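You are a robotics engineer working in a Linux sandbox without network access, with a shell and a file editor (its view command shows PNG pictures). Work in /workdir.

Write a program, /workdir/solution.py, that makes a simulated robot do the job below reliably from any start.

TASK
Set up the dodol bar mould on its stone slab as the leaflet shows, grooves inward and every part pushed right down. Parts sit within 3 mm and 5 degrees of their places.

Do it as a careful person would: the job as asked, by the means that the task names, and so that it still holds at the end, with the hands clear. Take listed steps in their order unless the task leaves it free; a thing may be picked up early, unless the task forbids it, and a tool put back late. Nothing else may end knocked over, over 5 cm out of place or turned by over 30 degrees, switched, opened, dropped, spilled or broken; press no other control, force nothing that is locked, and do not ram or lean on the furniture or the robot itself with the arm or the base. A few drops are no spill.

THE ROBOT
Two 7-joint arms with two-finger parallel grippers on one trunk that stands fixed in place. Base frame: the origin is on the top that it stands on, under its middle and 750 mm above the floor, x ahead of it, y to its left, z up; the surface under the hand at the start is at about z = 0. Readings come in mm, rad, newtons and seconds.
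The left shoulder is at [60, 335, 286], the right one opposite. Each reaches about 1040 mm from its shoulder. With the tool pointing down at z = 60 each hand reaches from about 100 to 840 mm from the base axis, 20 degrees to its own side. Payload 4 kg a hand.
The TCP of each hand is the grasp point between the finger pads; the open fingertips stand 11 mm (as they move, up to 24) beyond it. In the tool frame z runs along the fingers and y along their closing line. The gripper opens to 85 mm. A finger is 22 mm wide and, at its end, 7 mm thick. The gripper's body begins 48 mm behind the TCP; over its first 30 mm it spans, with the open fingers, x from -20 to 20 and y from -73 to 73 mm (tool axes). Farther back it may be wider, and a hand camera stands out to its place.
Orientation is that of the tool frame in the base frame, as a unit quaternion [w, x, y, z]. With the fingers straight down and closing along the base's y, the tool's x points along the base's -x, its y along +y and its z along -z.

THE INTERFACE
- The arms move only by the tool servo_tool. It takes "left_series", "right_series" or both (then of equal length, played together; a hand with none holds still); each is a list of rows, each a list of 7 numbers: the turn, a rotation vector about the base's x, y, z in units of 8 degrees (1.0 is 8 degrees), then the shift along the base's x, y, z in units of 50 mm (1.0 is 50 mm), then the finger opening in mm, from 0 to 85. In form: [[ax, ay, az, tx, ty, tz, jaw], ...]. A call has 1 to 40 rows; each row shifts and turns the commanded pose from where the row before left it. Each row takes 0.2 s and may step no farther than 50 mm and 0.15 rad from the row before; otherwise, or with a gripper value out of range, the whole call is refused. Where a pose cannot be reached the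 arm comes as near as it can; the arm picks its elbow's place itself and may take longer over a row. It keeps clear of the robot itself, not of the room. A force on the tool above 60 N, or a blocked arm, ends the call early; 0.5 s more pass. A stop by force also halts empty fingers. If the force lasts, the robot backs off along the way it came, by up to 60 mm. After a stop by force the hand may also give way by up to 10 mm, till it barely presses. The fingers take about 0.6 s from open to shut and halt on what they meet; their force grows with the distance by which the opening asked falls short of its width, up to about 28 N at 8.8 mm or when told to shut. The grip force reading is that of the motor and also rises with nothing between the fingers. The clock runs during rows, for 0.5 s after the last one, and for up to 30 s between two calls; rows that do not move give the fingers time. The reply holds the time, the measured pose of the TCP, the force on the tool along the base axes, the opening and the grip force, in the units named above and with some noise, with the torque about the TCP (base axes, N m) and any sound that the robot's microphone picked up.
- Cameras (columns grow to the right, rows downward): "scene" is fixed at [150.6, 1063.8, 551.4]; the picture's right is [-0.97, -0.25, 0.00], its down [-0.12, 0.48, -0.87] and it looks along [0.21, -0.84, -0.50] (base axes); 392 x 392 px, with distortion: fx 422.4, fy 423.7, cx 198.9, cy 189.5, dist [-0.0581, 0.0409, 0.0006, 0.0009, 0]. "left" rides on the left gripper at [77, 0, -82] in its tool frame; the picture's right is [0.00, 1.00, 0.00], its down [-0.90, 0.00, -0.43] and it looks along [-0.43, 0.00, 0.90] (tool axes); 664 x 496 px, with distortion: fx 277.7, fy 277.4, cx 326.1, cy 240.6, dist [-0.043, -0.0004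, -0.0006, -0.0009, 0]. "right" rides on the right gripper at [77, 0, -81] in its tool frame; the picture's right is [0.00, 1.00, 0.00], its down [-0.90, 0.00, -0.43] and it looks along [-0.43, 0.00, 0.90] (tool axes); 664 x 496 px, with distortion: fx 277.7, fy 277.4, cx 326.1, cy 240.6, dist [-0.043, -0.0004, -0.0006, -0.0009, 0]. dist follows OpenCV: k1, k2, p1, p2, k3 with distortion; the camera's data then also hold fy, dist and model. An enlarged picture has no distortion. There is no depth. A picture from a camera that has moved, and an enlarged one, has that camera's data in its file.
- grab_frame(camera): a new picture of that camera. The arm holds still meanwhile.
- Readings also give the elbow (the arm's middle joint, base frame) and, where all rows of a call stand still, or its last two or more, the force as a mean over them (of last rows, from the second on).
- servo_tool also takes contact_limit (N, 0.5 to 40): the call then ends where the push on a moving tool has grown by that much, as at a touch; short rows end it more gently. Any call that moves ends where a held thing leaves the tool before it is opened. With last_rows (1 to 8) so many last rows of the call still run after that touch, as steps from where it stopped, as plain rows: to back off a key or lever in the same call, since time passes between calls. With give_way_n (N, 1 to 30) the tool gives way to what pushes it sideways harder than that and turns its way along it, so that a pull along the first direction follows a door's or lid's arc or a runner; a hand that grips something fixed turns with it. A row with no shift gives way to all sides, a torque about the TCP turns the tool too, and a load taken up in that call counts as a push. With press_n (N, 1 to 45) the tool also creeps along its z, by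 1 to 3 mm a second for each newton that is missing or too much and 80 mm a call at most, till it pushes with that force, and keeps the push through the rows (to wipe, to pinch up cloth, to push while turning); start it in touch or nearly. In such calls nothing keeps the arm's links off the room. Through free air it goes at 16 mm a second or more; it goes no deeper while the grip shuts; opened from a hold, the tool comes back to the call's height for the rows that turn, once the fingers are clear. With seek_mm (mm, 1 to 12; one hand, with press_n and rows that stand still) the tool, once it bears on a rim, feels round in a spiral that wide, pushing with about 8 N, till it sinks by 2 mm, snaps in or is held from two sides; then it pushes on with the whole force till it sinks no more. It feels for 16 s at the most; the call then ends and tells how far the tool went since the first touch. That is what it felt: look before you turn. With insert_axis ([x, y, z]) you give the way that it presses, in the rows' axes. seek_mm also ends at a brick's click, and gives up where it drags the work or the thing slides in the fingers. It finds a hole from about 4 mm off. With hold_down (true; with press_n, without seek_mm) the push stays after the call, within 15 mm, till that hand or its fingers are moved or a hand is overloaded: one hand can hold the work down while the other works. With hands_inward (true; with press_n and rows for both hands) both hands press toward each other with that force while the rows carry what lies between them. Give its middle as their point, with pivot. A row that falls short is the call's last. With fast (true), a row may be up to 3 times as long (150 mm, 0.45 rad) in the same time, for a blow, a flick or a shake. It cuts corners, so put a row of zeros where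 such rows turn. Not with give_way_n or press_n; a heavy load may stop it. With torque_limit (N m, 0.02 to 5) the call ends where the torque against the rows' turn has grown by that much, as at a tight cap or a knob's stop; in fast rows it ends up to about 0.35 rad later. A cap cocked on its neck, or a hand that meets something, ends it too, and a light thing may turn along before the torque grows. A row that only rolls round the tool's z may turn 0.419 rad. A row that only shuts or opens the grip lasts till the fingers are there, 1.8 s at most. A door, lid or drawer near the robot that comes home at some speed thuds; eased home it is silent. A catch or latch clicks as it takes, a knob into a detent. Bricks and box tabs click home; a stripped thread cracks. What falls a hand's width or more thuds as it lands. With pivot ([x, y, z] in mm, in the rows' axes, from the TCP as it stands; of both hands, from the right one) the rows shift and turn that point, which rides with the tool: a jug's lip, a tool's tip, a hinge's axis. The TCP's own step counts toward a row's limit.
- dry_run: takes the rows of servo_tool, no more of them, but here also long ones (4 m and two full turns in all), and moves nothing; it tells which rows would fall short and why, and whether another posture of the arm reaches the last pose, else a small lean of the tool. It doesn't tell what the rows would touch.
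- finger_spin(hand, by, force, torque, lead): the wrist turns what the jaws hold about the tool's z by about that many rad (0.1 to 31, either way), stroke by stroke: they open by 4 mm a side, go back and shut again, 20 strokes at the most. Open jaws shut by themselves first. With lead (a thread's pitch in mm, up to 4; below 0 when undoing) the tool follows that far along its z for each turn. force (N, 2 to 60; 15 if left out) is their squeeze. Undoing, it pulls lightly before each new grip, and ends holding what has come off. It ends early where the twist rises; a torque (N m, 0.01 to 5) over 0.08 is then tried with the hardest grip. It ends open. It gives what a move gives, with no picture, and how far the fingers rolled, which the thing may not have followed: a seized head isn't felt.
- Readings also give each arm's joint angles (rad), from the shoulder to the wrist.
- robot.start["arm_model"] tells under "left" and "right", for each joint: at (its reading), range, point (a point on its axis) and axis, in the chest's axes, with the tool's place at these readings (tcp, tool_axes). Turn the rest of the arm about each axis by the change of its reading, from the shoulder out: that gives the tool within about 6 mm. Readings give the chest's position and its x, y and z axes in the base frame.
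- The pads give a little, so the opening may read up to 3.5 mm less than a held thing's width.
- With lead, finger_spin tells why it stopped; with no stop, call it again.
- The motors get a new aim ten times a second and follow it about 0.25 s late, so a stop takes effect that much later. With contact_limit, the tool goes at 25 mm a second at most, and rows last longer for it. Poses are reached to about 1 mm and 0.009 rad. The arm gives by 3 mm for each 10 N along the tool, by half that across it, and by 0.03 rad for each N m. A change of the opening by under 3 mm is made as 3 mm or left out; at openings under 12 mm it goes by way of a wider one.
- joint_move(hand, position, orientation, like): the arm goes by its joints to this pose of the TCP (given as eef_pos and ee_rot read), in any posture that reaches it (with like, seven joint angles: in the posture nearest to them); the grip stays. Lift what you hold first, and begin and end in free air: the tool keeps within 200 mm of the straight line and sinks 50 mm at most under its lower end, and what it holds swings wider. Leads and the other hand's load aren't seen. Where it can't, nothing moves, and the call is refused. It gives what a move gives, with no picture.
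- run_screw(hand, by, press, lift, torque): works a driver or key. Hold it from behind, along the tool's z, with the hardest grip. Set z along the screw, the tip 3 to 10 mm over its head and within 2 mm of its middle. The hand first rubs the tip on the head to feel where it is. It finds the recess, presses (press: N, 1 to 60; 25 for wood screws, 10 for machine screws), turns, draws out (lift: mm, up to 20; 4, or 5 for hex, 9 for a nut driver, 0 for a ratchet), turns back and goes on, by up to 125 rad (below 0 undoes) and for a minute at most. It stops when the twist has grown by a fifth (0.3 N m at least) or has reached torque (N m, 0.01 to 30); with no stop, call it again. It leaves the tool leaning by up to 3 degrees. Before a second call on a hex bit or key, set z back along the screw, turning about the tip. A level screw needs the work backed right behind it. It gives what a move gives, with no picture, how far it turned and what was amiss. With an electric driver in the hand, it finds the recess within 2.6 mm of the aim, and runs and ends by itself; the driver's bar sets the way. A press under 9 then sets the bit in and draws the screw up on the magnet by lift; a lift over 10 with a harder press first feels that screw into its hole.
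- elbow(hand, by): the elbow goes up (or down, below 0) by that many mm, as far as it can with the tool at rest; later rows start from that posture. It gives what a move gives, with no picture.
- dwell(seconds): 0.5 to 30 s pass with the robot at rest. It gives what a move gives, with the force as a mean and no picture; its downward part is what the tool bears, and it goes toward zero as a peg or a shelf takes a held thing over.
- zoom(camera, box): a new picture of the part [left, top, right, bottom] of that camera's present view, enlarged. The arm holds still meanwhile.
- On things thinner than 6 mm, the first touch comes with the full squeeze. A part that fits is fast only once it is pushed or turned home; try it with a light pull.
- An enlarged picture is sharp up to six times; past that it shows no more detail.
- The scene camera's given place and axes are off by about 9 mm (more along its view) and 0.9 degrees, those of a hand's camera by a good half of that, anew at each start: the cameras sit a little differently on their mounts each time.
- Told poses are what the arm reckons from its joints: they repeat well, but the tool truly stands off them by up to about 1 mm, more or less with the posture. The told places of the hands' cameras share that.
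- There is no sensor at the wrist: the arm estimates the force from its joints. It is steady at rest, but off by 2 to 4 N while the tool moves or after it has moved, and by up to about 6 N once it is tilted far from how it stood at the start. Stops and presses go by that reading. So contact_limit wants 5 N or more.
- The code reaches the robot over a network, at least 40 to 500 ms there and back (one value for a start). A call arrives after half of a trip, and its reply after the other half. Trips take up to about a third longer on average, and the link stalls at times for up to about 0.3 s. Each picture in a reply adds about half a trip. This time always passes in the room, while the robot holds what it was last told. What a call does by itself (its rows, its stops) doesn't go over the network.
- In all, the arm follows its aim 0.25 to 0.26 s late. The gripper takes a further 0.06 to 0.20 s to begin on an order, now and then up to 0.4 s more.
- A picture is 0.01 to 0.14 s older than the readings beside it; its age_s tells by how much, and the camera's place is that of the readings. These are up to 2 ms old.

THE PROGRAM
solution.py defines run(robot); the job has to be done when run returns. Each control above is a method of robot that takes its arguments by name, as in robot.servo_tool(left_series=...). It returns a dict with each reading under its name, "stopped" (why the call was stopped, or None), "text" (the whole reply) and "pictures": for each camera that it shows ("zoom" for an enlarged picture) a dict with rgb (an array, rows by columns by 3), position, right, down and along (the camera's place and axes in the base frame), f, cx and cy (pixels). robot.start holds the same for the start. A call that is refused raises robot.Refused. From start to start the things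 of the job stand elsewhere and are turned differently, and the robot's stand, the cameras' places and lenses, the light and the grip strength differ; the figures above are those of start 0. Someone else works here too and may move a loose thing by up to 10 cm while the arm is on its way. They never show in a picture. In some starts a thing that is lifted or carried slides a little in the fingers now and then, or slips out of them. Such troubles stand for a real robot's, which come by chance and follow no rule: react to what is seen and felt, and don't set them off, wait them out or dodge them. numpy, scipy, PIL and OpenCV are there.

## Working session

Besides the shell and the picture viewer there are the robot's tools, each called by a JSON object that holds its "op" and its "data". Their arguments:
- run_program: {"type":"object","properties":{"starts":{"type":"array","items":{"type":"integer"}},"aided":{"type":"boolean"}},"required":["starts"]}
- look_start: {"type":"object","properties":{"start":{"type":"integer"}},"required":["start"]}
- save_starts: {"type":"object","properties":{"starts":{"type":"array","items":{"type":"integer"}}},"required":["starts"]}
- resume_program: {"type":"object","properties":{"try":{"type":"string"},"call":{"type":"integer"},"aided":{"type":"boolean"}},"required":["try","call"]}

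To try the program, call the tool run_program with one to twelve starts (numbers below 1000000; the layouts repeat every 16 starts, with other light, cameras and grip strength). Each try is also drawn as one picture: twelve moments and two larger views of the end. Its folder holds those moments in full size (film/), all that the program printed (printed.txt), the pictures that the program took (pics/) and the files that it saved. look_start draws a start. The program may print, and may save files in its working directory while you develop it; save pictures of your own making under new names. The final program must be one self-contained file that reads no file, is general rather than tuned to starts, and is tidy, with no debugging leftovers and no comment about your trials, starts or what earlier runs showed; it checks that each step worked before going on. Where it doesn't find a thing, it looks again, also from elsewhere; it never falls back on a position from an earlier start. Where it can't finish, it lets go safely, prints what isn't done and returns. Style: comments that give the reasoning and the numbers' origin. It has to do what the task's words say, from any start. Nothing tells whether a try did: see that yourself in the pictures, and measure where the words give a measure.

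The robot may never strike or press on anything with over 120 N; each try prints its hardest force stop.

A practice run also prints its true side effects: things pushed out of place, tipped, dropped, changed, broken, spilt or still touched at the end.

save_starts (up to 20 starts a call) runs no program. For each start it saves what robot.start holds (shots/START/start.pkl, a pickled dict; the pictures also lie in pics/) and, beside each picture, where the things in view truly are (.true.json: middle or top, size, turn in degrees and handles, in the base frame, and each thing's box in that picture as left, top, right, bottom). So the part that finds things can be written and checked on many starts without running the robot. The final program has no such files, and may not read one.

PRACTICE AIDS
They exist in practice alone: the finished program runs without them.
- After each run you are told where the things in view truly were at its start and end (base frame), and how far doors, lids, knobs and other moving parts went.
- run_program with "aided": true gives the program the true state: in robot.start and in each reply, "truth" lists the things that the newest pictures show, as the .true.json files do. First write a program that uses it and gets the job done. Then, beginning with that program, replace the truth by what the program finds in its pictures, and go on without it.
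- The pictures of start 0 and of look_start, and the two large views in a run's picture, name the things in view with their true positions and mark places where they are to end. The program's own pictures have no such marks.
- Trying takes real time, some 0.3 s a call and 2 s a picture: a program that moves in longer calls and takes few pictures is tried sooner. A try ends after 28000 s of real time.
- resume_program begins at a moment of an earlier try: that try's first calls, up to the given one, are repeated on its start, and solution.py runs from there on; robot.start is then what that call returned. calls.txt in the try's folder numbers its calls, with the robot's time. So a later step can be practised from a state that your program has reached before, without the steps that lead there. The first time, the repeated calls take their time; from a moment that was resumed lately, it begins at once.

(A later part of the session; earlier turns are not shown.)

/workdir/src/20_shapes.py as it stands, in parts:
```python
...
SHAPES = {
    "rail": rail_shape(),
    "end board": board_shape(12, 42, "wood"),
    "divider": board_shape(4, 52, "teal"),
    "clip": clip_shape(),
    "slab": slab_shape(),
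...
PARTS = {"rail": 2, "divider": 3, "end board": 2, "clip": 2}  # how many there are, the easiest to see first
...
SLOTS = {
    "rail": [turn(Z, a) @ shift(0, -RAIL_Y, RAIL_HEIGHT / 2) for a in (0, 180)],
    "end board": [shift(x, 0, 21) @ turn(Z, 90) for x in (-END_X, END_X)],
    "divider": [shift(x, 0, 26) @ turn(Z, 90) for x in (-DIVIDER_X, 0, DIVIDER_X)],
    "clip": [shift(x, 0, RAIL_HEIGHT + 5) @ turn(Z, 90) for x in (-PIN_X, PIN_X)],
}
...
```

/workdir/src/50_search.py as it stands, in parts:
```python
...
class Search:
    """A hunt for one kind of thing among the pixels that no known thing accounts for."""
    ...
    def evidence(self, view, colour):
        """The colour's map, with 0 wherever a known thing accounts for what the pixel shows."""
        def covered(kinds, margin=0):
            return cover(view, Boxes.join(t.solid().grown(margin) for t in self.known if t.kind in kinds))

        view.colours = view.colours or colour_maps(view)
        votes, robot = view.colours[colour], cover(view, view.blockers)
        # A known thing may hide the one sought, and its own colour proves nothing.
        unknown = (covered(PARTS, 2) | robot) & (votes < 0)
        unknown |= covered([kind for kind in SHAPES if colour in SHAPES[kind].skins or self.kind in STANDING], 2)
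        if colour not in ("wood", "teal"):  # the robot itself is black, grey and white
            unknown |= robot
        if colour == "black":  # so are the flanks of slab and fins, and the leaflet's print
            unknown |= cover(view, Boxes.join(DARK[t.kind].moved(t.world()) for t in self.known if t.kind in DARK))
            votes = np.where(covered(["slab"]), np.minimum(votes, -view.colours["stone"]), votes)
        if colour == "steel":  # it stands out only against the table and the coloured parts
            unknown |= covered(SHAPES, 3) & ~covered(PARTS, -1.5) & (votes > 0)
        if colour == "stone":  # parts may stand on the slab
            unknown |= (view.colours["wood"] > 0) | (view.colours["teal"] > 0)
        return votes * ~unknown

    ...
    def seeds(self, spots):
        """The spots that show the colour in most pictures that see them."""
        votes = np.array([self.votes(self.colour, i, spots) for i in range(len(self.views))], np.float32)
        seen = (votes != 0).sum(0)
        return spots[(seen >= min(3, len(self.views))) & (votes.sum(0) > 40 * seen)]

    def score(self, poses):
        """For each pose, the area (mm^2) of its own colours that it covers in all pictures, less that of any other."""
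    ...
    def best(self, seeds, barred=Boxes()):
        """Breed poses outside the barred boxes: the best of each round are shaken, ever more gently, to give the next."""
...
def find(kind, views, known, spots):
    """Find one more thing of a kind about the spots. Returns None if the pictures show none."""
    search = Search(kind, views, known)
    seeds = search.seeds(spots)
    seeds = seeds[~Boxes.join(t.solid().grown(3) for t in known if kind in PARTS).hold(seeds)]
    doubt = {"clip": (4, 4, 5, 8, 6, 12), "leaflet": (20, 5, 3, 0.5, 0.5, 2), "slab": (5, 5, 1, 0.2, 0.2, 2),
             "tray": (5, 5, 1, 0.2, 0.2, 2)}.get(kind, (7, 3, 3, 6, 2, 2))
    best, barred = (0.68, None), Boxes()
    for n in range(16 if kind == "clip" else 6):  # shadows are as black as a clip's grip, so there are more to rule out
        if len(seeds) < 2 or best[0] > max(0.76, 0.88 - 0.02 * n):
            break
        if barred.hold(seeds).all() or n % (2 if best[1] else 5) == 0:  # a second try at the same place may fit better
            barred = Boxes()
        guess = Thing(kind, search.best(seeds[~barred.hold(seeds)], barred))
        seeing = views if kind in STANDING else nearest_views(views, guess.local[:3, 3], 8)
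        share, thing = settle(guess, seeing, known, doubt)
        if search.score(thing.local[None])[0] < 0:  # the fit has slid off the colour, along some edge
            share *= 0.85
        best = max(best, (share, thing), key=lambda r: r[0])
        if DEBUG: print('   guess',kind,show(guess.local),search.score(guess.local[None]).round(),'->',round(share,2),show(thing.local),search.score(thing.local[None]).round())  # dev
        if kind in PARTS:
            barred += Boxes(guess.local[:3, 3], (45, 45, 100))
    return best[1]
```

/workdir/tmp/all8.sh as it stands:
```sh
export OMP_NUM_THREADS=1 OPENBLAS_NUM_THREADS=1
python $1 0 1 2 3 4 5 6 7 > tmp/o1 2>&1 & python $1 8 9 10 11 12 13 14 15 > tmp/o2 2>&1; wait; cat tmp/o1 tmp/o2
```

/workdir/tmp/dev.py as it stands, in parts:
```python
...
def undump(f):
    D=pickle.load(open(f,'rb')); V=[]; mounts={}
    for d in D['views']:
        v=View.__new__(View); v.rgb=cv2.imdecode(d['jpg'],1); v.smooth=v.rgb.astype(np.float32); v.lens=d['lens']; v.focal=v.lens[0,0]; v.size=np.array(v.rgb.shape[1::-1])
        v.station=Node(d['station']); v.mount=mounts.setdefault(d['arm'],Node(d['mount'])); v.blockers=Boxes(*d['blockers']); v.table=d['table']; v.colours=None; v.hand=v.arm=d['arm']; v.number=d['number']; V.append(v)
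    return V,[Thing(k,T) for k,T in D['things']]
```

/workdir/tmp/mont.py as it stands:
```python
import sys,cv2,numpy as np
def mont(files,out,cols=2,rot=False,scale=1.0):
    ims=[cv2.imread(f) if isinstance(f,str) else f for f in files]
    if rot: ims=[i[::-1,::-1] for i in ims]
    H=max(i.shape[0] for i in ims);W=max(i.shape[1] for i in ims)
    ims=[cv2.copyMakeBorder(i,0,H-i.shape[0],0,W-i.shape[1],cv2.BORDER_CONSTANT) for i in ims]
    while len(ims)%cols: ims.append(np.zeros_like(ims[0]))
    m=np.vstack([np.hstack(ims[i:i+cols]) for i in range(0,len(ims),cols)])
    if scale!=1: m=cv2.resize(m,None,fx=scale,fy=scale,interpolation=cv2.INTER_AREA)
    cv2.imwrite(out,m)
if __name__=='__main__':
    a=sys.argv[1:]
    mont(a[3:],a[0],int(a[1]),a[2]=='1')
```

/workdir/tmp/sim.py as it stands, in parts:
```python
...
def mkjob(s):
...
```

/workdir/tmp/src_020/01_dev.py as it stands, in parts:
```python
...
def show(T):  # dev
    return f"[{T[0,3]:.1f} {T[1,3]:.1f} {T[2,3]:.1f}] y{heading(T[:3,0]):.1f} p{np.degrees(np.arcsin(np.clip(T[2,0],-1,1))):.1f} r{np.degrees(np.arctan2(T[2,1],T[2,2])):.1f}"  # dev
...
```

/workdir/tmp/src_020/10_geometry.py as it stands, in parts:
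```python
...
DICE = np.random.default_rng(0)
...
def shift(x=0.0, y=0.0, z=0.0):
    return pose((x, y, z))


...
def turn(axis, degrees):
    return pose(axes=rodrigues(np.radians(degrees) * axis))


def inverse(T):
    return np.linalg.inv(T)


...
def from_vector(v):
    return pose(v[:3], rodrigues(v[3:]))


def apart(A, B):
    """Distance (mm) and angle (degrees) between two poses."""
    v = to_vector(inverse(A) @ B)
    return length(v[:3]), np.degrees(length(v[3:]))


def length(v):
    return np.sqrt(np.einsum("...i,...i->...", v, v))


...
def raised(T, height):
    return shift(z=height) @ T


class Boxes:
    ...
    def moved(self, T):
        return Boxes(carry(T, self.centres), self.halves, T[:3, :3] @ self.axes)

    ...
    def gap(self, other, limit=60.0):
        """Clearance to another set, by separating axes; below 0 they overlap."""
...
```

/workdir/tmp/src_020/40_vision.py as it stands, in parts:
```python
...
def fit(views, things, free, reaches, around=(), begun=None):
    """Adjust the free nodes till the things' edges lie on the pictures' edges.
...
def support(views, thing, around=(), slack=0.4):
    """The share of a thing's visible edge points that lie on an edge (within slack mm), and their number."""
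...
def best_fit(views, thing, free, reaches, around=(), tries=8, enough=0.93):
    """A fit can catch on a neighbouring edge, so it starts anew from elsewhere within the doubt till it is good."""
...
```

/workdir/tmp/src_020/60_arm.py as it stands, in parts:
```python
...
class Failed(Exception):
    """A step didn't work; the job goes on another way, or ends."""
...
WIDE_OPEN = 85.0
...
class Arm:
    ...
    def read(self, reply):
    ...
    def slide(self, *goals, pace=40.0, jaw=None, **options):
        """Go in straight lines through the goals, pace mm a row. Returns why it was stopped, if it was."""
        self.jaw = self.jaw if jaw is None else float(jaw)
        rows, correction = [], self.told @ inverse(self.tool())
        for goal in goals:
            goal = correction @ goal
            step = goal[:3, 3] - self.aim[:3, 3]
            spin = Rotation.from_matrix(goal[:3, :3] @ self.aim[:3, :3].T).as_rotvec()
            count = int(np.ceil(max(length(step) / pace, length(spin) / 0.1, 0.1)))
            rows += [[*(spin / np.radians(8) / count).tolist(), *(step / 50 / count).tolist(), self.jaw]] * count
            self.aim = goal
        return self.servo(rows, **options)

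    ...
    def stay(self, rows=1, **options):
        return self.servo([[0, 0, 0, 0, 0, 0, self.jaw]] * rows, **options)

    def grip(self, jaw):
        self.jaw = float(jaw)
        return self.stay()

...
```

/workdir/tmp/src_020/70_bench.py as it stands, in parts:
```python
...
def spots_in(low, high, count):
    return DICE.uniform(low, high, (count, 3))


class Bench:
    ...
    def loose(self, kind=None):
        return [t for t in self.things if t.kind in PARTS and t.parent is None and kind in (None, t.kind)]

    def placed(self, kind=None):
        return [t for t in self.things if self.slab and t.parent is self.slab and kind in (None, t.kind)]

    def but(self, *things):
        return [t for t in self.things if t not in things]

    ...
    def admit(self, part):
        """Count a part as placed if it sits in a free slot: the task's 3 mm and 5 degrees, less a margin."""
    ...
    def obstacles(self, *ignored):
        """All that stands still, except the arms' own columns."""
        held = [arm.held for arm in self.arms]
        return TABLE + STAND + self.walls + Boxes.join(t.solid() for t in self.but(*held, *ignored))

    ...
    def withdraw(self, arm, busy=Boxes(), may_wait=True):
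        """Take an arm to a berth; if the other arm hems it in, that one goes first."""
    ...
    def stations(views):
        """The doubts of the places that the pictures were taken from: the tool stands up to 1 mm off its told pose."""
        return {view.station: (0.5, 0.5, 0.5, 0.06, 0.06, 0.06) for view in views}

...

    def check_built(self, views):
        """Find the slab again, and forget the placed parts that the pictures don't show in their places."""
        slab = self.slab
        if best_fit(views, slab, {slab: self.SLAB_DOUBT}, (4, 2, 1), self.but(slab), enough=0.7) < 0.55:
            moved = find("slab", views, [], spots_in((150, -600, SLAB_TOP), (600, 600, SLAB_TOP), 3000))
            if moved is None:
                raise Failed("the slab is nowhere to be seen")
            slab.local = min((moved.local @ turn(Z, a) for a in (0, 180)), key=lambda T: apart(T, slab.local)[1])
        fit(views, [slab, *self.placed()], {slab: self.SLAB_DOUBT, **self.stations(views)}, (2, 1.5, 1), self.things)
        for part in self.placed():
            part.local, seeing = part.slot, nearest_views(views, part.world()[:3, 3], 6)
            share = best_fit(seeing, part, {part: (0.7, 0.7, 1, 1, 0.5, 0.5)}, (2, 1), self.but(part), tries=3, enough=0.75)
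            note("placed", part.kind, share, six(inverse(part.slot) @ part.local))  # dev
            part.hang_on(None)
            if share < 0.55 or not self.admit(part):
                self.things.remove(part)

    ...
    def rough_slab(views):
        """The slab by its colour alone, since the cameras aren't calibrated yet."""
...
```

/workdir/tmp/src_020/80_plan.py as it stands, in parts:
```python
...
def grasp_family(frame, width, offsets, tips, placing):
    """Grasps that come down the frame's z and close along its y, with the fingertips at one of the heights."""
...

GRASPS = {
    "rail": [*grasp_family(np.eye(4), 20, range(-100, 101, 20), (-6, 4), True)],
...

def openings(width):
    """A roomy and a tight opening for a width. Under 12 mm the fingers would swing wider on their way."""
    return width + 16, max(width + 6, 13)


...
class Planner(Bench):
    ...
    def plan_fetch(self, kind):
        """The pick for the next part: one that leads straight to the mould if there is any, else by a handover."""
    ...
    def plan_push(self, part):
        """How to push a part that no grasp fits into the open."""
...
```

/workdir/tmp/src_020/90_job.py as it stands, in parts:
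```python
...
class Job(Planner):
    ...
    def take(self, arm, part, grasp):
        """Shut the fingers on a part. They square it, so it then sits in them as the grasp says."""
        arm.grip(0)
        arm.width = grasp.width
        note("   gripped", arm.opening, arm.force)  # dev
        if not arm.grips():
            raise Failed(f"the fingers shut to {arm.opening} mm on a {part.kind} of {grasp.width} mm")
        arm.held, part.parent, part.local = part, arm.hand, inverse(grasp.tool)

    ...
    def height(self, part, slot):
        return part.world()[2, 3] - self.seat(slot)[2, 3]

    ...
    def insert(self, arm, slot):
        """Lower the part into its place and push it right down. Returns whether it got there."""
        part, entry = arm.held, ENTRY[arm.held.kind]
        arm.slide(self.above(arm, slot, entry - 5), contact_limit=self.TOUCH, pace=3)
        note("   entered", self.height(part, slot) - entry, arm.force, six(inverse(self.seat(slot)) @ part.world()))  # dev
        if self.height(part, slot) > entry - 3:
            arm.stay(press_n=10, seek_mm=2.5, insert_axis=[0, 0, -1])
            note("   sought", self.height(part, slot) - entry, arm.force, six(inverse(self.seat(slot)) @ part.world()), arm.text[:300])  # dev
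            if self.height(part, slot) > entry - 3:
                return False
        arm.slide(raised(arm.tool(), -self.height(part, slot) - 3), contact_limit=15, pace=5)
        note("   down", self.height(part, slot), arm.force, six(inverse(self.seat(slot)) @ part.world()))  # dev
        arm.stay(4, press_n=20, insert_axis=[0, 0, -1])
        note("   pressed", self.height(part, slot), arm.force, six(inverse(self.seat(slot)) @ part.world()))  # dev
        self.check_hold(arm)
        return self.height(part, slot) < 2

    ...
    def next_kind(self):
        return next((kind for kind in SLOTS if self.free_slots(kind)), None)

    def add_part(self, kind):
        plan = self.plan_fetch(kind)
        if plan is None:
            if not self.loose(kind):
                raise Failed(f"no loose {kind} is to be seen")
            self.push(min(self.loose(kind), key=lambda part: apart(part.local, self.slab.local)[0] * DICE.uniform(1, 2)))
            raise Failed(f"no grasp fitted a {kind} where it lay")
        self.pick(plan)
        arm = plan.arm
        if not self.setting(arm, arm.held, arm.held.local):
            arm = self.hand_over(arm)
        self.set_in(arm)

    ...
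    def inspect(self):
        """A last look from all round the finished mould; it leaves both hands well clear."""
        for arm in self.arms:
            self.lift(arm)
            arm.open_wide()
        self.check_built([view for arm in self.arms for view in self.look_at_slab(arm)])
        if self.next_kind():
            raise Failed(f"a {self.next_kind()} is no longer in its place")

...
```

View /workdir/tmp/m.jpg

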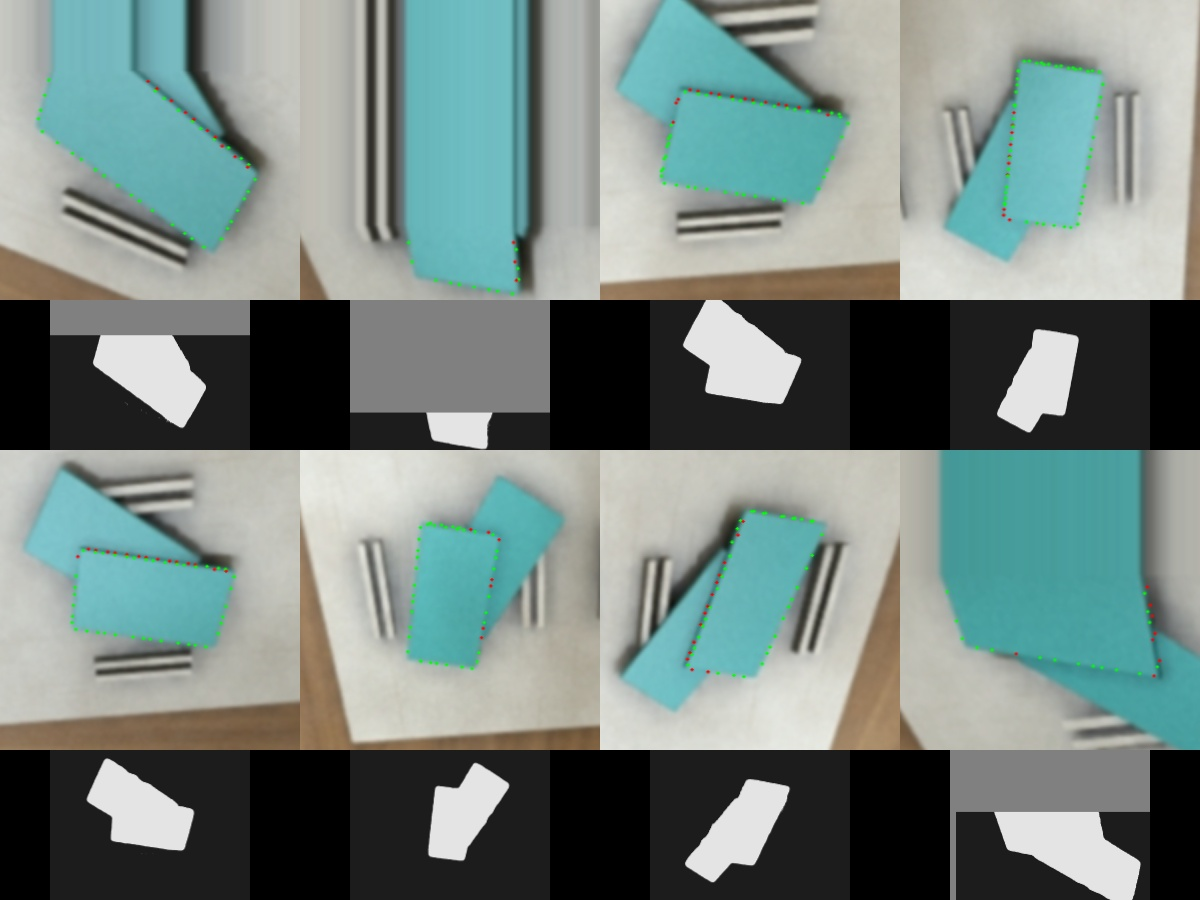

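```bash
cd /workdir; export OMP_NUM_THREADS=1; python - <<'E'
p='/workdir/src/50_search.py'; s=open(p).read()
s=s.replace('''    for n in range(16 if kind == "clip" else 6):  # shadows are as black as a clip's grip, so there are more to rule out
''','''    for n in range(16 if kind in PARTS else 6):
''')
open(p,'w').write(s)
E
time SEED=1 bash tmp/all8.sh tmp/t8.py
```

```text
0 16.5s []
1 10.4s []
2 24.8s ['rail 0.1 0.1 sup 0.90 [292. 338.  28.] t 7.4', 'clip 0.2 0.2 sup 0.86 [393. 369.  24.] t 7.2']
3 13.0s []
4 7.4s []
5 8.9s []
6 11.8s ['clip 0.2 0.2 sup 0.87 [390. 158.  26.] t 5.0']
7 7.2s []
8 10.8s []
9 17.1s []
10 25.0s ['rail 0.1 0.0 sup 0.93 [146. 214.  28.] t 4.1', 'end board 1.3 4.3 sup 0.83 [ 510. -363.   21.] t 4.3', 'clip 1.4 11.2 sup 0.93 [379. 119.  15.] t 1.0', 'clip 0.0 0.3 sup 0.81 [460. 281.  22.] t 8.1']
11 10.2s []
12 13.9s ['tray 0.0 0.0 sup 0.82 [287. 230.   8.] t 5.4']
13 16.0s ['divider 3.0 1.7 sup 0.96 [ 351. -324.   33.] t 0.4', 'clip 1.0 1.0 sup 0.85 [465. 285.  24.] t 6.0']
14 12.3s []
15 10.0s []
real	1m57.694s
user	3m35.558s
sys	0m1.816s
```

```bash
cd /workdir; grep -h "   down " runs/01[4-9]*/log.txt runs/020*/log.txt | wc -l; grep -A1 "   down " runs/01[4-9]*/log.txt runs/020*/log.txt | grep -v "^--" | paste - - | awk '{for(i=1;i<=NF;i++) if($i=="down"){d=$(i+1)}; if(d>2.2) print}' | cut -c1-260; grep -n "jaw=" src/*.py; grep -h "sought" runs/020*/log.txt runs/01[4-9]*/log.txt| cut -c1-110
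```

```text
332
runs/020_start54/log.txt:[  464 p110]    down 25.13 [-2.3  1.2  3.9] [-1.41 -0.38 25.13 -0.06  9.73 -0.33]	runs/020_start54/log.txt-[  465 p110]    pressed 24.63 [-6.7  5.4 19. ] [-1.82 -0.93 24.63 -0.54  9.92 -0.46]
runs/020_start54/log.txt:[  480 p116]    down 29.97 [-1.9 -2.   3.9] [-0.17  0.57 29.97 -0.62 20.34 -0.18]	runs/020_start54/log.txt-[  481 p116]    pressed 29.03 [-5.1  3.2 19.1] [-0.87  0.32 29.02 -0.83 20.76 -0.23]
runs/020_start54/log.txt:[  493 p122]    down 31.75 [ 0.7 -4.5  4.9] [ 0.86  0.96 31.75 -1.12 20.45 -0.61]	runs/020_start54/log.txt-[  495 p122]    pressed 30.38 [-3.5 -1.5 18.5] [-0.11  0.81 30.38 -1.08 20.86 -0.35]
src/60_arm.py:134:    def slide(self, *goals, pace=40.0, jaw=None, **options):
[ 1604 p361]    sought -10.37 [ 1.1  0.  -1.3] [-1.53 -2.61  1.63  1.24 -0.14  0.16] t: 2797.3
[  213 p41]    sought -24.8 [-0.3 -0.6 -0.7] [-1.22  2.22  0.2  -1.08 -0.11  0.05] t: 300.3
[  251 p49]    sought -24.18 [ 0.1  0.4 -1. ] [ 3.75 -0.23  0.82 -0.33 -0.01 -0.07] t: 369.3
[  463 p110]    sought -15.66 [-1.3 -0.8  3.7] [-0.58 -0.8  26.34 -0.33  9.17 -0.24] t: 747.1
```

```bash
cd /workdir; export OMP_NUM_THREADS=1; python - <<'E'
p='/workdir/src/70_bench.py'; s=open(p).read()
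a=s.index('    def check_built(self, views):'); b=s.index('        fit(views, [slab, *self.placed()], {slab: self.SLAB_DOUBT, **self.stations(views)}, (2, 1.5, 1), self.things)')
s=s[:a]+'''    def find_slab_again(self, views):
        """The slab, with all that is built on it: where it was, or else where its colour shows."""
        slab, before = self.slab, self.slab.local
        if best_fit(views, slab, {slab: self.SLAB_DOUBT}, (4, 2, 1), self.but(slab), enough=0.7) > 0.55:
            return
        rough = self.rough_slab(views)
        if rough:
            slab.local = min((rough.local @ turn(Z, a) for a in (0, 180)), key=lambda T: apart(T, before)[1])
            if best_fit(views, slab, {slab: (6, 6, 0.5, 0.05, 0.05, 3)}, (12, 6, 3, 1.5), self.placed(), 20, 0.7) > 0.55:
                return
        slab.local = before
        raise Failed("the slab is nowhere to be seen")

    def check_built(self, views):
        """Forget the placed parts that the pictures don't show in their places."""
        slab = self.slab
        self.find_slab_again(views)
'''+s[b:]
open(p,'w').write(s)
p='/workdir/src/60_arm.py'; s=open(p).read()
s=s.replace('''pace=40.0, jaw=None, **options''','''pace=40.0, **options''').replace('''        self.jaw = self.jaw if jaw is None else float(jaw)
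''','')
s=s.replace('''        self.jaw = float(jaw)
''','''        self.jaw = min(float(jaw), WIDE_OPEN)
''')
open(p,'w').write(s)
p='/workdir/src/90_job.py'; s=open(p).read()
s=s.replace('''        arm.stay(4, press_n=20, insert_axis=[0, 0, -1])
''','''        if self.height(part, slot) > 6:  # pressing would only wedge it
            raise Failed(f"something is in the way of the {part.kind}")
        arm.stay(4, press_n=20, insert_axis=[0, 0, -1])
''')
s=s.replace('''"no grasp fitted a {kind} where it lay"''','''"no grasp fitted the {kind} where it lay"''')
s=s.replace('''mm on a {part.kind} of {grasp.width} mm''','''mm on the {part.kind}, not to {grasp.width} mm''')
s=s.replace('''f"a {self.next_kind()} is no longer in its place"''','''f"one {self.next_kind()} is no longer in its place"''')
open(p,'w').write(s)
p='/workdir/src/80_plan.py'; s=open(p).read()
a=s.index('GRASPS = {'); b=s.index('def openings')
s=s[:a]+'''ENDWISE = turn(Y, 90)  # for a part that has come to lean steeply on something
STRIP = shift(z=-3)    # the middle of a clip's strip
GRASPS = {
    "rail": [*grasp_family(np.eye(4), 20, range(-100, 101, 20), (-6, 4), True)],
    "end board": [*grasp_family(np.eye(4), 12, range(-36, 37, 12), (-4, 6), True),
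                  *grasp_family(ENDWISE, 12, (0, 12), (25, 35), False)],
    "divider": [*grasp_family(np.eye(4), 4, range(-36, 37, 12), (0, 10), True),
                *grasp_family(ENDWISE, 4, (0, 15), (25, 35), False)],
    # A clip goes in by its grip. Fallen, it is lifted by the strip: by its faces beside the grip, or by its edges.
    "clip": [*grasp_family(np.eye(4), 12, (0, 8, -8), (3,), True),
             *(g for a in (90, -90) for g in grasp_family(STRIP @ turn(X, a), 4, (37,), (-5.5, 0), False)),
             *(g for a in (0, 180) for g in grasp_family(STRIP @ turn(X, a), 15.6, (37, 55), (-9,), False)),
             *grasp_family(STRIP @ ENDWISE, 15.6, (0,), (45,), False)],
}


'''+s[b:]
open(p,'w').write(s)
E
cat > tmp/t34.py <<'E'
exec(open('/workdir/tmp/dev.py').read())
for f in sys.argv[1:]:
    V,T=undump(f); B=Bench.__new__(Bench); B.slab=T[0]; B.things=T; B.arms=[]
    for t in B.loose(): B.admit(t)
    true=B.slab.local; out=[]
    for k in range(4):
        a=DICE.uniform(0,7); B.slab.local=shift(*DICE.uniform(6,100)*np.array([np.cos(a),np.sin(a),0]))@true@turn(Z,DICE.uniform(-20,20)); t0=time.time()
        try: B.find_slab_again(V); out.append('%.1f/%.1f %.0fs'%(*apart(true,B.slab.local),time.time()-t0))
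        except Failed: out.append('FAIL')
    print(f[9:21],len(B.placed()),out,flush=True)
E
(python tmp/t34.py runs/020_start50/d{018,072,124,160,384}_stock.pkl > tmp/o1 & python tmp/t34.py runs/020_start55/d{106,172,212,396}_stock.pkl runs/020_start54/d068* > tmp/o2; wait); cat tmp/o1 tmp/o2; cat tmp/t23.py
```

```text
start50/d018 0 ['0.0/0.0 2s', '0.0/0.0 1s', '18.1/0.0 1s', '0.0/0.0 1s']
start50/d072 2 ['0.3/0.1 1s', '0.3/0.1 1s', '0.3/0.1 1s', '0.3/0.1 1s']
start50/d124 4 ['0.3/0.1 1s', '0.3/0.1 1s', '0.3/0.1 1s', '0.3/0.1 1s']
start50/d160 6 ['0.3/0.1 1s', '0.3/0.1 1s', '0.3/0.1 1s', '0.3/0.1 1s']
start50/d384 8 ['80.3/0.4 0s', 'FAIL', 'FAIL', 'FAIL']
start55/d106 3 ['0.1/0.0 2s', '0.1/0.0 1s', '0.1/0.0 1s', '0.1/0.0 1s']
start55/d172 6 ['0.1/0.0 1s', '0.1/0.0 1s', '0.1/0.0 1s', '0.1/0.0 1s']
start55/d212 6 ['0.1/0.0 1s', '0.1/0.0 1s', '0.1/0.0 1s', '0.1/0.0 1s']
start55/d396 8 ['FAIL', 'FAIL', 'FAIL', 'FAIL']
start54/d068 2 ['0.1/0.1 1s', '0.1/0.1 1s', '0.1/0.1 1s', '0.1/0.1 1s']
# offline: awkward places -> pushes until a pick exists
src=open('/workdir/tmp/sim.py').read().split("if __name__")[0]; exec(src)
def note(*a): pass
def build(j,upto):
    for kind in SLOTS:
        if kind==upto: break
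        for part,slot in zip(j.loose(kind),SLOTS[kind]):
            part.parent,part.local,part.slot=j.slab,slot,slot
def lean(kind,deg,wall_y,wall_h,floor):   # leaning on a wall at +y
    h=SHAPES[kind].half; T=turn(X,deg-90); c=Boxes(np.zeros(3),h).corners()[0]; T=raised(T,floor-carry(T,c)[:,2].min())
    W=Boxes.spanning((-300,300,wall_y,wall_y+100,-100,wall_h)); T=shift(0,wall_y-80)@T
    while SHAPES[kind].solid.moved(T).gap(W)>.2: T=shift(0,.2)@T
    return T
def cases(kind):
    h=SHAPES[kind].half
    for gap in (0,6): 
        yield f'flat by side gap {gap}', shift(20,-85-gap-h[2],-27+h[1])@turn(X,90)
        yield f'flat by end gap {gap}', turn(Z,90)@shift(0,130+gap+h[2],-27+h[1])@turn(X,90)
    for deg in (35,55,75): yield f'lean on slab {deg}', lean(kind,deg,-85,0,-27)
    if kind!='rail':
        for y in (0,8,45-h[2]): yield f'inside flat y {y}', shift(0,y,h[1])@turn(X,90)
        yield 'inside flat askew', shift(0,0,h[1])@turn(Z,20)@turn(X,90)
        for deg in (55,75): yield f'inside lean {deg}', lean(kind,deg,45,42,0)
        yield 'on ledge', lean(kind,65,-65,42,0)
for s in map(int,sys.argv[2:]):
  kind=sys.argv[1]
  for name,L in cases(kind):
    j=mkjob(s); build(j,kind)
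    for arm in j.arms: j.withdraw(arm)
    part=j.loose(kind)[0]; j.things=[t for t in j.things if t is part or t.kind!=kind]
    part.local=j.slab.local@L
    if part.solid().gap(j.obstacles(part))<-1: print(s,name,'skipped'); continue
    out=[]; t=time.time()
    for n in range(3):
        plan=j.plan_fetch(kind)
        if plan: out.append(f'PICK {plan.arm.name} cost {plan.cost:.1f}'); break
        try: p=j.plan_push(part)
        except Failed as f: out.append('STUCK'); break
        out.append(f'push {p.opening} {(inverse(j.slab.local)[:3,:3]@p.way)[:2].round()} z{p.tool[2,2]:.2f}'); part.local=shift(*p.way)@part.local; j.mishaps+=1
    print(s,name,out,f'{time.time()-t:.0f}s',flush=True)
```

```bash
cd /workdir; export OMP_NUM_THREADS=1; cat > tmp/t35.py <<'E'
exec(open('/workdir/tmp/dev.py').read())
for f in sys.argv[1:]:
    V,T=undump(f); B=Bench.__new__(Bench); B.slab=T[0]; B.things=T; B.arms=[]
    for t in B.loose(): B.admit(t)
    S=Search('slab',V,[]); seeds=S.seeds(spots_in((150,-600,27),(600,600,27),3000)); 
    print(f[9:21],len(B.placed()),'sup %.2f'%support(V,B.slab,T)[0],'seeds',len(seeds),show(B.slab.local),S.score(B.slab.local[None]).round(),[(show(G),S.score(G[None]).round()) for G in [S.best(seeds) for i in range(1)]])
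E
python tmp/t35.py runs/020_start50/d{018,160,384}_stock.pkl runs/020_start55/d{212,396}_stock.pkl runs/020_start51/d351* runs/020_start48/d336*; grep -h "   slab " runs/01[6-9]*/log.txt | awk '{for(i=1;i<=NF;i++) if($i=="slab") print $(i+1)}' | sort -n | awk '{a[NR]=$1} END{print a[1],a[2],a[3],a[int(NR/20)],a[int(NR/2)],NR}'
```

```text
start50/d018 0 sup 0.98 seeds 252 [291.3 -46.7 25.9] y13.7 p-0.0 r-0.0 [446252.] [('[290.8 -47.0 27.0] y-165.7 p0.0 r0.0', array([438841.]))]
start50/d160 6 sup 0.91 seeds 95 [291.4 -46.8 26.0] y13.8 p-0.0 r-0.0 [48992.] [('[291.3 -46.0 27.0] y13.4 p0.0 r0.0', array([51675.]))]
start50/d384 8 sup 0.90 seeds 63 [290.9 -46.9 26.1] y13.7 p-0.0 r0.0 [-20549.] [('[290.8 -47.6 27.0] y-161.6 p0.0 r0.0', array([-22210.]))]
start55/d212 6 sup 0.98 seeds 110 [377.2 -106.2 27.5] y-92.1 p0.0 r0.0 [27093.] [('[378.9 -106.9 27.0] y87.0 p0.0 r0.0', array([41615.]))]
start55/d396 8 sup 0.95 seeds 64 [377.2 -106.2 27.6] y-92.1 p0.0 r0.0 [-24379.] [('[649.5 673.0 27.0] y77.8 p0.0 r0.0', array([-14994.]))]
start51/d351 7 sup 0.97 seeds 102 [377.5 -218.8 27.1] y-174.6 p-0.1 r0.1 [-5637.] [('[380.3 -218.1 27.0] y6.4 p0.0 r0.0', array([14119.]))]
start48/d336 7 sup 0.97 seeds 67 [402.4 192.5 27.1] y-94.4 p-0.1 r0.1 [9945.] [('[401.6 193.2 27.0] y86.0 p0.0 r0.0', array([19193.]))]
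0.61 0.75 0.76 0.83 0.97 201
```

```bash
cd /workdir; export OMP_NUM_THREADS=1; python - <<'E'
p='/workdir/src/50_search.py'; s=open(p).read()
s=s.replace('''        if colour == "stone":  # parts may stand on the slab
            unknown |= (view.colours["wood"] > 0) | (view.colours["teal"] > 0)
''','''        if colour == "stone":  # parts may stand on the slab and shade it
            unknown |= (votes < 0) & np.any([view.colours[other] > 0 for other in ("wood", "teal", "black")], 0)
''')
open(p,'w').write(s)
p='/workdir/src/70_bench.py'; s=open(p).read()
a=s.index('    def find_slab_again(self, views):'); b=s.index('    def check_built(self, views):')
s=s[:a]+'''    def find_slab_again(self, views):
        """The slab, with all that is built on it: where it was, or else where its colour shows."""
        slab = self.slab
        share = best_fit(views, slab, {slab: self.SLAB_DOUBT}, (4, 2, 1), self.but(slab), enough=0.8)
        before = slab.local
        rough = share < 0.8 and self.rough_slab(views)  # shifted along its edges, it still fits half of them
        if rough:
            slab.local = min((rough.local @ turn(Z, a) for a in (0, 180)), key=lambda T: apart(T, before)[1])
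            anew = best_fit(views, slab, {slab: (6, 6, 0.5, 0.05, 0.05, 3)}, (12, 6, 3, 1.5), self.placed(), 20, 0.8)
            share, slab.local = max((share, before), (anew, slab.local), key=lambda found: found[0])
        if share < 0.6:
            raise Failed("the slab is nowhere to be seen")

'''+s[b:]
open(p,'w').write(s)
E
python tmp/t35.py runs/020_start50/d{018,160,384}_stock.pkl runs/020_start55/d{212,396}_stock.pkl runs/020_start51/d351* runs/020_start48/d336* > tmp/o1 &
python tmp/t34.py runs/020_start50/d{018,384}_stock.pkl  runs/020_start55/d396_stock.pkl runs/020_start51/d351* runs/020_start48/d336* > tmp/o2; wait; cat tmp/o1 tmp/o2
```

```text
start50/d018 0 sup 0.98 seeds 278 [291.3 -46.7 25.9] y13.7 p-0.0 r-0.0 [446886.] [('[294.8 -47.3 27.0] y15.5 p0.0 r0.0', array([447203.]))]
start50/d160 6 sup 0.91 seeds 122 [291.4 -46.8 26.0] y13.8 p-0.0 r-0.0 [69862.] [('[292.0 -44.8 27.0] y13.6 p0.0 r0.0', array([74322.]))]
start50/d384 8 sup 0.90 seeds 93 [290.9 -46.9 26.1] y13.7 p-0.0 r0.0 [20037.] [('[292.8 -45.7 27.0] y17.6 p0.0 r0.0', array([28343.]))]
start55/d212 6 sup 0.98 seeds 134 [377.2 -106.2 27.5] y-92.1 p0.0 r0.0 [54043.] [('[378.2 -107.0 27.0] y87.0 p0.0 r0.0', array([65542.]))]
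start55/d396 8 sup 0.95 seeds 90 [377.2 -106.2 27.6] y-92.1 p0.0 r0.0 [17386.] [('[378.2 -106.4 27.0] y86.2 p0.0 r0.0', array([26239.]))]
start51/d351 7 sup 0.97 seeds 137 [377.5 -218.8 27.1] y-174.6 p-0.1 r0.1 [42944.] [('[380.0 -217.3 27.0] y6.6 p0.0 r0.0', array([61858.]))]
start48/d336 7 sup 0.97 seeds 103 [402.4 192.5 27.1] y-94.4 p-0.1 r0.1 [50852.] [('[402.9 192.8 27.0] y86.8 p0.0 r0.0', array([57266.]))]
start50/d018 0 ['0.0/0.0 2s', '0.0/0.0 1s', '0.0/0.0 1s', '0.0/0.0 1s']
start50/d384 8 ['0.3/0.1 1s', '0.3/0.1 1s', '0.3/0.1 1s', '0.3/0.1 1s']
start55/d396 8 ['0.1/0.1 1s', '0.1/0.1 1s', '0.1/0.1 1s', '0.1/0.1 1s']
start51/d351 7 ['0.2/0.1 2s', '0.2/0.1 1s', '0.2/0.1 1s', '0.2/0.1 1s']
start48/d336 7 ['0.3/0.1 1s', '0.3/0.1 1s', '0.3/0.1 1s', '0.3/0.1 1s']
```

```bash
cd /workdir; export OMP_NUM_THREADS=1; cat tmp/sim.py | head -60; cat tmp/simall.sh
```

```text
# offline planner test on the fitted true layouts
exec(open('/workdir/tmp/dev.py').read())
class FakeRobot:
    class Refused(Exception): pass
    def __init__(s,start): s.start=start
def mkjob(s):
    start=pickle.load(open(f'/workdir/shots/{s}/start.pkl','rb'))
    j=Job(FakeRobot(start)); G=pickle.load(open(f'/workdir/data/gt{s}.pkl','rb'))
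    j.things=[Thing(k,l) for k,l in G['T']]; j.slab=j.things[0]; y=j.slab.local[1,3]; j.span=y+np.array([-500,500])
    c=G['leaf']['centre']; j.things.append(Thing('leaflet',shift(c[0]-96.5,c[1])@turn(Z,G['leaf']['yaw'])@STANDING['leaflet']))
    j.walls=Boxes.spanning((-400,1000,y-900,y-600,0,1500),(c[0]+103,1200,-1200,1200,0,1500))
    for t in [t for t in j.things if t.kind=='tray']:
        j.things.append(Thing('rests' if t.local[1,3]>y else 'fins',np.eye(4),t))
    def put(arm,T,q=None):
        arm.q=q if q is not None else min(arm.postures(T),key=lambda q:np.abs(q-arm.q).sum()); arm.stands_at(T); arm.aim=T
    for arm in j.arms:
        arm.swing=lambda T,q,arm=arm: (put(arm,T,q), SW.append('swing'))
        def slide(*goals,arm=arm,jaw=None,**k):
            put(arm,goals[-1])
        arm.slide=slide
        def grip(jaw,arm=arm): arm.jaw=jaw; arm.opening=jaw
        arm.grip=grip
    def take(arm,part,grasp):
        arm.opening=arm.width=grasp.width; arm.held, part.parent, part.local = part, arm.hand, inverse(grasp.tool)
    j.take=take; j.photo=lambda *a:None; j.check_loose=lambda *a:None; j.fit_held=lambda *a:None; j.check_mould=lambda *a:None; j.measure=lambda *a:None
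    j.insert=lambda arm,slot:(arm.slide(j.above(arm,slot,0)),True)[1]
    def seated(arm,part,slot): assert j.admit(part)
    j.check_seated=seated
    return j
SW=[]
def draw(*a): pass
_note=note
def note(*a):
    if a[0].strip() not in ('miss',): _note(*a)
if __name__=='__main__':
  for s in map(int,sys.argv[1:]):
    print('=== ',s); j=mkjob(s); SW.clear()
    try:
        for arm in j.arms: j.withdraw(arm)
        while j.next_kind(): j.add_part(j.next_kind())
        for arm in j.arms: j.lift(arm)
        for arm in j.arms: j.withdraw(arm)
    except Failed as f: print('FAILED',f)
    print(len(SW),'swings')
cd /workdir
OMP_NUM_THREADS=1 python tmp/sim.py 0 1 2 3 4 5 6 7 > tmp/o1 2>&1 &
OMP_NUM_THREADS=1 python tmp/sim.py 8 9 10 11 12 13 14 15 > tmp/o2 2>&1; wait
cat tmp/o1 tmp/o2 > tmp/oall
```

```bash
cd /workdir; export OMP_NUM_THREADS=1; cat > tmp/t36.py <<'E'
# offline: parts dropped on the mould (quasi-static rest) -> is there a pick?
src=open('/workdir/tmp/sim.py').read().split("if __name__")[0]; exec(src)
def note(*a): pass
R=np.random.default_rng(int(os.environ.get('SEED',0)))
def rest(kind,T,solids):
    S=SHAPES[kind].solid
    while S.moved(raised(T,-1)).gap(solids,2)>0: T=raised(T,-1)
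    for k in range(2500):
        s=R.uniform(.2,2); v=R.normal(size=6)*s*np.r_[.6,.6,.6,.06,.02,.02]*(R.random(6)<.7); N=T@from_vector(np.r_[0,0,0,v[3:]]); N[:3,3]+=v[:3]
        if T[2,3]-N[2,3]>.35*length(v[:2]) and S.moved(N).gap(solids,.5)>0: T=N
    return T
kind=sys.argv[1]
for s in map(int,sys.argv[2:]):
  for rep in range(3):
    j=mkjob(s)
    for k in SLOTS:
        n=len(SLOTS[k]) if k!=kind else R.integers(len(SLOTS[k]))
        for part,i in list(zip(j.loose(k),R.permutation(len(SLOTS[k]))))[:n]: part.parent,part.local,part.slot=j.slab,SLOTS[k][i],SLOTS[k][i]
        if k==kind: break
    for arm in j.arms: j.withdraw(arm)
    part=j.loose(kind)[0]; j.things=[t for t in j.things if t is part or t.kind!=kind or t.parent]
    L=shift(R.uniform(-130,130),R.uniform(-70,70),150)@turn(Z,R.uniform(0,360))@turn(Y,R.normal()*20)@turn(X,R.normal()*50)
    part.local=rest(kind,j.slab.local@L,j.obstacles(part)); out=[]; t=time.time(); d=show(inverse(j.slab.local)@part.local)
    plan=j.plan_fetch(kind)
    if plan:
        out.append(f'PICK {plan.cost+20:.1f} w{plan.grasp.width}')
        try: j.add_part(kind)
        except Failed as f: out.append(str(f))
    else:
        try: p=j.plan_push(part); out.append(f'push {(inverse(j.slab.local)[:3,:3]@p.way)[:2].round()}')
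        except Failed as f: out.append('STUCK')
    print(s,d,*out,f'{time.time()-t:.0f}s',flush=True)
E
(timeout 560 python tmp/t36.py clip 0 1 2 3 4 5 6 > tmp/o1 2>&1 & timeout 560 python tmp/t36.py clip 8 9 10 11 12 13 14 > tmp/o2 2>&1; wait); cat tmp/o1 tmp/o2
```

```text
0 [-122.8 31.1 18.3] y-40.7 p37.1 r123.9 PICK 4.0 w4 1s
0 [-11.4 -44.8 47.1] y94.5 p-5.8 r0.8 PICK 4.6 w12 1s
0 [15.4 -4.9 57.9] y127.3 p-1.3 r0.2 PICK -0.2 w12 0s
1 [76.2 -13.0 49.7] y-172.3 p11.9 r-1.8 PICK 0.0 w12 0s
1 [-82.4 62.1 47.1] y60.3 p0.2 r0.4 PICK -0.2 w12 0s
1 [54.3 11.2 48.4] y96.7 p0.0 r118.7 PICK 4.7 w4 1s
2 [22.5 20.7 57.7] y-35.9 p-1.6 r-0.7 PICK -0.2 w12 2s
2 [-55.4 -60.9 51.2] y61.9 p12.0 r-19.6 PICK 1.6 w12 1s
2 [60.8 -21.5 51.8] y69.6 p0.5 r-60.3 PICK 8.4 w4 3s
3 [-80.2 -55.6 50.0] y156.4 p3.5 r2.1 PICK -0.2 w12 1s
3 [-4.4 -64.0 48.8] y34.8 p21.8 r28.1 PICK 0.4 w12 1s
3 [-96.2 23.9 40.9] y-90.3 p-17.3 r-1.3 PICK 1.8 w12 8s
4 [81.6 47.1 50.1] y-88.0 p9.6 r-0.5 PICK -0.2 w12 0s
4 [55.5 -59.0 47.0] y95.8 p0.1 r0.0 PICK 0.2 w12 0s
4 [-130.4 0.4 7.4] y-82.4 p3.8 r-88.0 PICK 10.0 w4 1s
5 [-41.0 61.5 52.6] y140.4 p-9.7 r-48.6 PICK 8.4 w12 1s
5 [-83.2 23.9 50.9] y172.2 p-12.0 r-96.4 PICK 4.6 w4 1s
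5 [38.6 94.8 4.2] y-164.7 p16.3 r-53.9 PICK 9.5 w4 1s
6 [113.0 -46.2 49.7] y82.1 p-8.2 r99.9 PICK 7.1 w4 1s
6 [-17.7 -4.0 76.5] y-15.1 p-41.9 r127.4 PICK 3.5 w15.6 1s
6 [61.1 29.0 41.3] y85.1 p31.3 r-92.3 PICK 3.5 w4 1s
8 [-139.5 40.4 3.5] y-47.5 p20.8 r117.8 PICK 11.8 w4 7s
8 [-11.7 -41.2 46.4] y94.0 p-9.7 r0.6 PICK 5.2 w12 3s
8 [13.8 -0.4 59.1] y126.3 p-0.0 r-1.3 PICK -0.1 w12 3s
9 [79.2 -11.1 49.0] y-170.8 p12.1 r-1.9 PICK -0.1 w12 0s
9 [-82.4 63.0 47.1] y54.3 p0.1 r0.4 PICK -0.1 w12 2s
9 [53.7 19.2 49.5] y100.7 p-0.0 r100.6 PICK 7.1 w4 3s
10 [18.3 16.3 57.8] y-39.8 p-1.3 r-0.4 PICK -0.1 w12 0s
10 [-54.5 -59.8 51.4] y63.7 p11.5 r-21.3 PICK 1.4 w12 0s
10 [60.0 -27.3 52.1] y68.3 p0.4 r-59.0 PICK 8.3 w4 1s
11 [-79.2 -57.8 49.6] y153.2 p4.1 r1.8 PICK -0.1 w12 0s
11 [-4.7 -63.9 48.8] y36.1 p21.6 r26.5 PICK 2.0 w12 4s
11 [-94.0 22.7 47.1] y-92.7 p-0.2 r0.9 PICK -0.1 w12 0s
12 [81.7 45.5 50.4] y-83.4 p9.4 r-1.3 PICK -0.0 w12 0s
12 [53.3 -58.4 47.1] y90.0 p-0.0 r-0.2 PICK 0.3 w12 3s
12 [-125.8 8.2 16.9] y-70.2 p32.4 r-85.4 PICK 3.5 w4 3s
13 [-39.3 60.2 53.3] y133.9 p-18.1 r-67.0 PICK 4.8 w4 0s
13 [-81.8 23.5 51.2] y171.2 p-12.3 r-96.5 PICK 4.6 w4 0s
13 [35.1 87.4 27.5] y-124.9 p44.2 r-68.9 PICK 9.1 w4 1s
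14 [113.8 -49.8 50.0] y81.7 p-5.7 r100.9 PICK 3.3 w4 0s
14 [-20.9 -6.4 68.6] y-1.0 p-37.7 r178.5 PICK 2.1 w15.6 0s
14 [61.2 35.4 49.2] y96.5 p3.1 r-96.1 PICK 4.4 w4 0s
```

```bash
cd /workdir; export OMP_NUM_THREADS=1; (SEED=1 timeout 560 python tmp/t36.py divider 0 1 2 3 4 5 6 7 8 9 > tmp/o1 2>&1 & (SEED=2 timeout 300 python tmp/t36.py "end board" 8 9 10 11 12 13 ; SEED=3 timeout 260 python tmp/t36.py rail 1 3 5 7 ) > tmp/o2 2>&1; wait); cat tmp/o1 tmp/o2 | cut -c1-100
```

```text
0 [132.4 -17.9 5.0] y171.1 p36.8 r90.1 PICK 2.2 w52 1s
0 [-138.0 85.5 -1.0] y36.4 p1.3 r57.2 PICK 23.4 w46 1s
0 [-41.6 -2.9 26.1] y-50.4 p0.0 r4.8 PICK -0.2 w4 0s
1 [72.1 60.9 44.2] y31.3 p-0.2 r-90.6 PICK -0.1 w52 1s
1 [-71.6 -34.4 50.2] y-166.0 p-7.1 r91.8 PICK -0.0 w52 1s
1 [40.4 -4.8 44.1] y-124.4 p-0.1 r90.5 PICK -0.2 w52 0s
2 [-9.3 -51.3 68.1] y-41.3 p-0.0 r2.9 PICK -0.2 w4 0s
2 [-68.6 4.2 42.0] y-32.4 p-13.6 r81.6 PICK 2.1 w52 5s
2 [42.3 -54.2 53.2] y90.1 p6.1 r-72.3 PICK 0.5 w51 the left arm can't withdraw 14s
3 [-7.8 -52.3 54.0] y155.5 p0.1 r-90.1 PICK 0.2 w52 2s
3 [-116.1 -29.1 32.3] y88.0 p-37.7 r-91.9 PICK 2.3 w52 2s
3 [-55.6 -80.1 17.2] y165.5 p25.1 r27.5 push [145. -38.] 3s
4 [28.0 -4.6 53.9] y-27.4 p0.7 r90.3 PICK 0.4 w52 1s
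4 [82.9 -21.2 46.9] y-140.6 p14.9 r80.1 PICK 1.4 w52 1s
4 [1.3 -13.8 27.4] y-78.4 p28.3 r84.6 PICK 0.2 w52 1s
5 [21.6 -83.7 11.4] y171.1 p15.0 r26.1 push [-147.  -29.] 4s
5 [-24.6 47.5 51.5] y16.6 p8.3 r-90.7 PICK 0.6 w52 1s
5 [-32.7 67.1 43.1] y156.0 p-15.2 r-59.6 PICK 1.0 w52 1s
6 [-43.3 44.5 44.2] y-144.6 p0.2 r-89.8 PICK 0.2 w52 1s
6 [21.0 67.6 47.5] y-113.8 p14.1 r-92.6 PICK 0.6 w52 1s
6 [51.6 -56.4 44.1] y80.1 p0.4 r90.2 PICK 0.4 w52 1s
7 [-90.1 -33.5 44.2] y-23.5 p0.0 r90.3 PICK 0.4 w52 1s
7 [-82.0 42.6 44.1] y13.8 p0.0 r-89.9 PICK 0.4 w52 1s
7 [66.0 -31.6 44.0] y-37.0 p0.1 r90.0 PICK 0.3 w52 1s
8 [-17.3 33.4 51.2] y4.6 p-8.5 r-89.6 PICK -0.2 w52 1s
8 [75.5 7.6 44.1] y138.7 p0.1 r-89.7 PICK 0.4 w52 1s
8 [33.3 -50.6 44.1] y99.1 p0.1 r-90.2 PICK 0.4 w52 6s
9 [-47.8 -65.4 44.2] y152.1 p16.9 r61.4 PICK 0.3 w52 1s
9 [60.5 43.5 51.1] y-33.9 p-7.0 r84.2 PICK -0.1 w52 11s
9 [18.4 -47.8 44.5] y52.0 p-6.2 r-94.7 PICK -0.1 w52 8s
8 [80.9 -60.2 63.6] y-134.2 p-4.0 r-3.9 PICK -0.1 w12 1s
8 [-59.8 57.9 48.3] y8.1 p-0.2 r-91.8 PICK 0.4 w42 17s
8 [-78.8 -23.9 35.2] y-62.8 p31.3 r-104.6 PICK 1.0 w42 17s
9 [-46.9 -9.8 6.2] y5.0 p0.1 r89.7 PICK 9.0 w42 7s
9 [78.1 -26.3 48.1] y-162.2 p0.4 r-90.1 PICK 0.4 w42 21s
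9 [-107.2 -40.7 62.7] y140.1 p-3.5 r4.4 PICK -0.1 w12 2s
10 [-48.9 1.0 6.2] y-167.2 p0.1 r90.1 PICK 4.4 w42 35s
10 [-78.3 60.5 48.0] y-118.6 p-0.1 r90.0 PICK 0.4 w42 18s
10 [37.0 79.3 26.2] y-14.4 p27.5 r-151.1 PICK 9.8 w12 8s
11 [-100.8 -44.5 63.1] y113.7 p-1.2 r0.9 PICK -0.0 w12 2s
11 [50.2 -13.5 44.6] y77.4 p-32.1 r25.5 PICK 0.6 w12 2s
11 [-80.8 79.8 21.1] y-1.0 p-0.1 r-0.1 push [11. 28.] 14s
12 [23.1 15.1 6.1] y178.9 p-0.1 r89.9 push [100.  -2.] 5s
12 [58.4 11.8 6.1] y11.1 p0.1 r89.8 PICK 7.1 w42 6s
12 [9.1 54.2 48.2] y25.1 p-0.4 r-90.8 PICK 0.4 w42 22s
13 [36.7 61.8 48.1] y137.2 p-0.8 r-89.1 PICK 0.4 w42 15s
13 [-57.4 -67.5 48.0] y35.0 p0.7 r91.0 PICK 0.4 w42 9s
13 [25.3 -13.5 45.4] y-67.2 p33.2 r-13.4 PICK 0.4 w12 0s
1 [-69.4 38.3 21.1] y-146.5 p-0.1 r0.0 PICK -0.1 w20 5s
1 [-116.5 26.0 10.3] y174.9 p-0.9 r-90.2 PICK 1.3 w42 0s
1 [-99.1 17.2 41.6] y123.1 p-10.9 r-96.3 PICK -0.1 w44 1s
3 [58.8 63.2 10.2] y134.3 p-0.3 r-89.7 PICK -0.2 w42 1s
3 [108.9 -66.2 63.3] y-124.7 p-10.1 r-7.3 PICK -0.1 w20 0s
3 [-29.5 15.8 44.5] y88.4 p-17.9 r-1.0 PICK 0.1 w20 0s
5 [36.7 -81.6 41.2] y32.5 p24.2 r-57.3 PICK 2.4 w42 1s
5 [-32.1 75.1 10.1] y-96.5 p0.5 r-89.9 PICK -0.2 w42 1s
5 [-145.4 -43.3 -5.1] y88.3 p-0.1 r179.5 PICK 22.8 w20 1s
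7 [-89.1 11.7 10.1] y32.9 p0.0 r-90.2 PICK 2.3 w42 1s
7 [-119.5 36.2 21.6] y158.7 p-0.2 r-132.9 PICK 8.3 w20 9s
7 [-76.5 -27.0 43.1] y21.0 p-11.8 r-118.8 PICK 0.4 w42 1s
```

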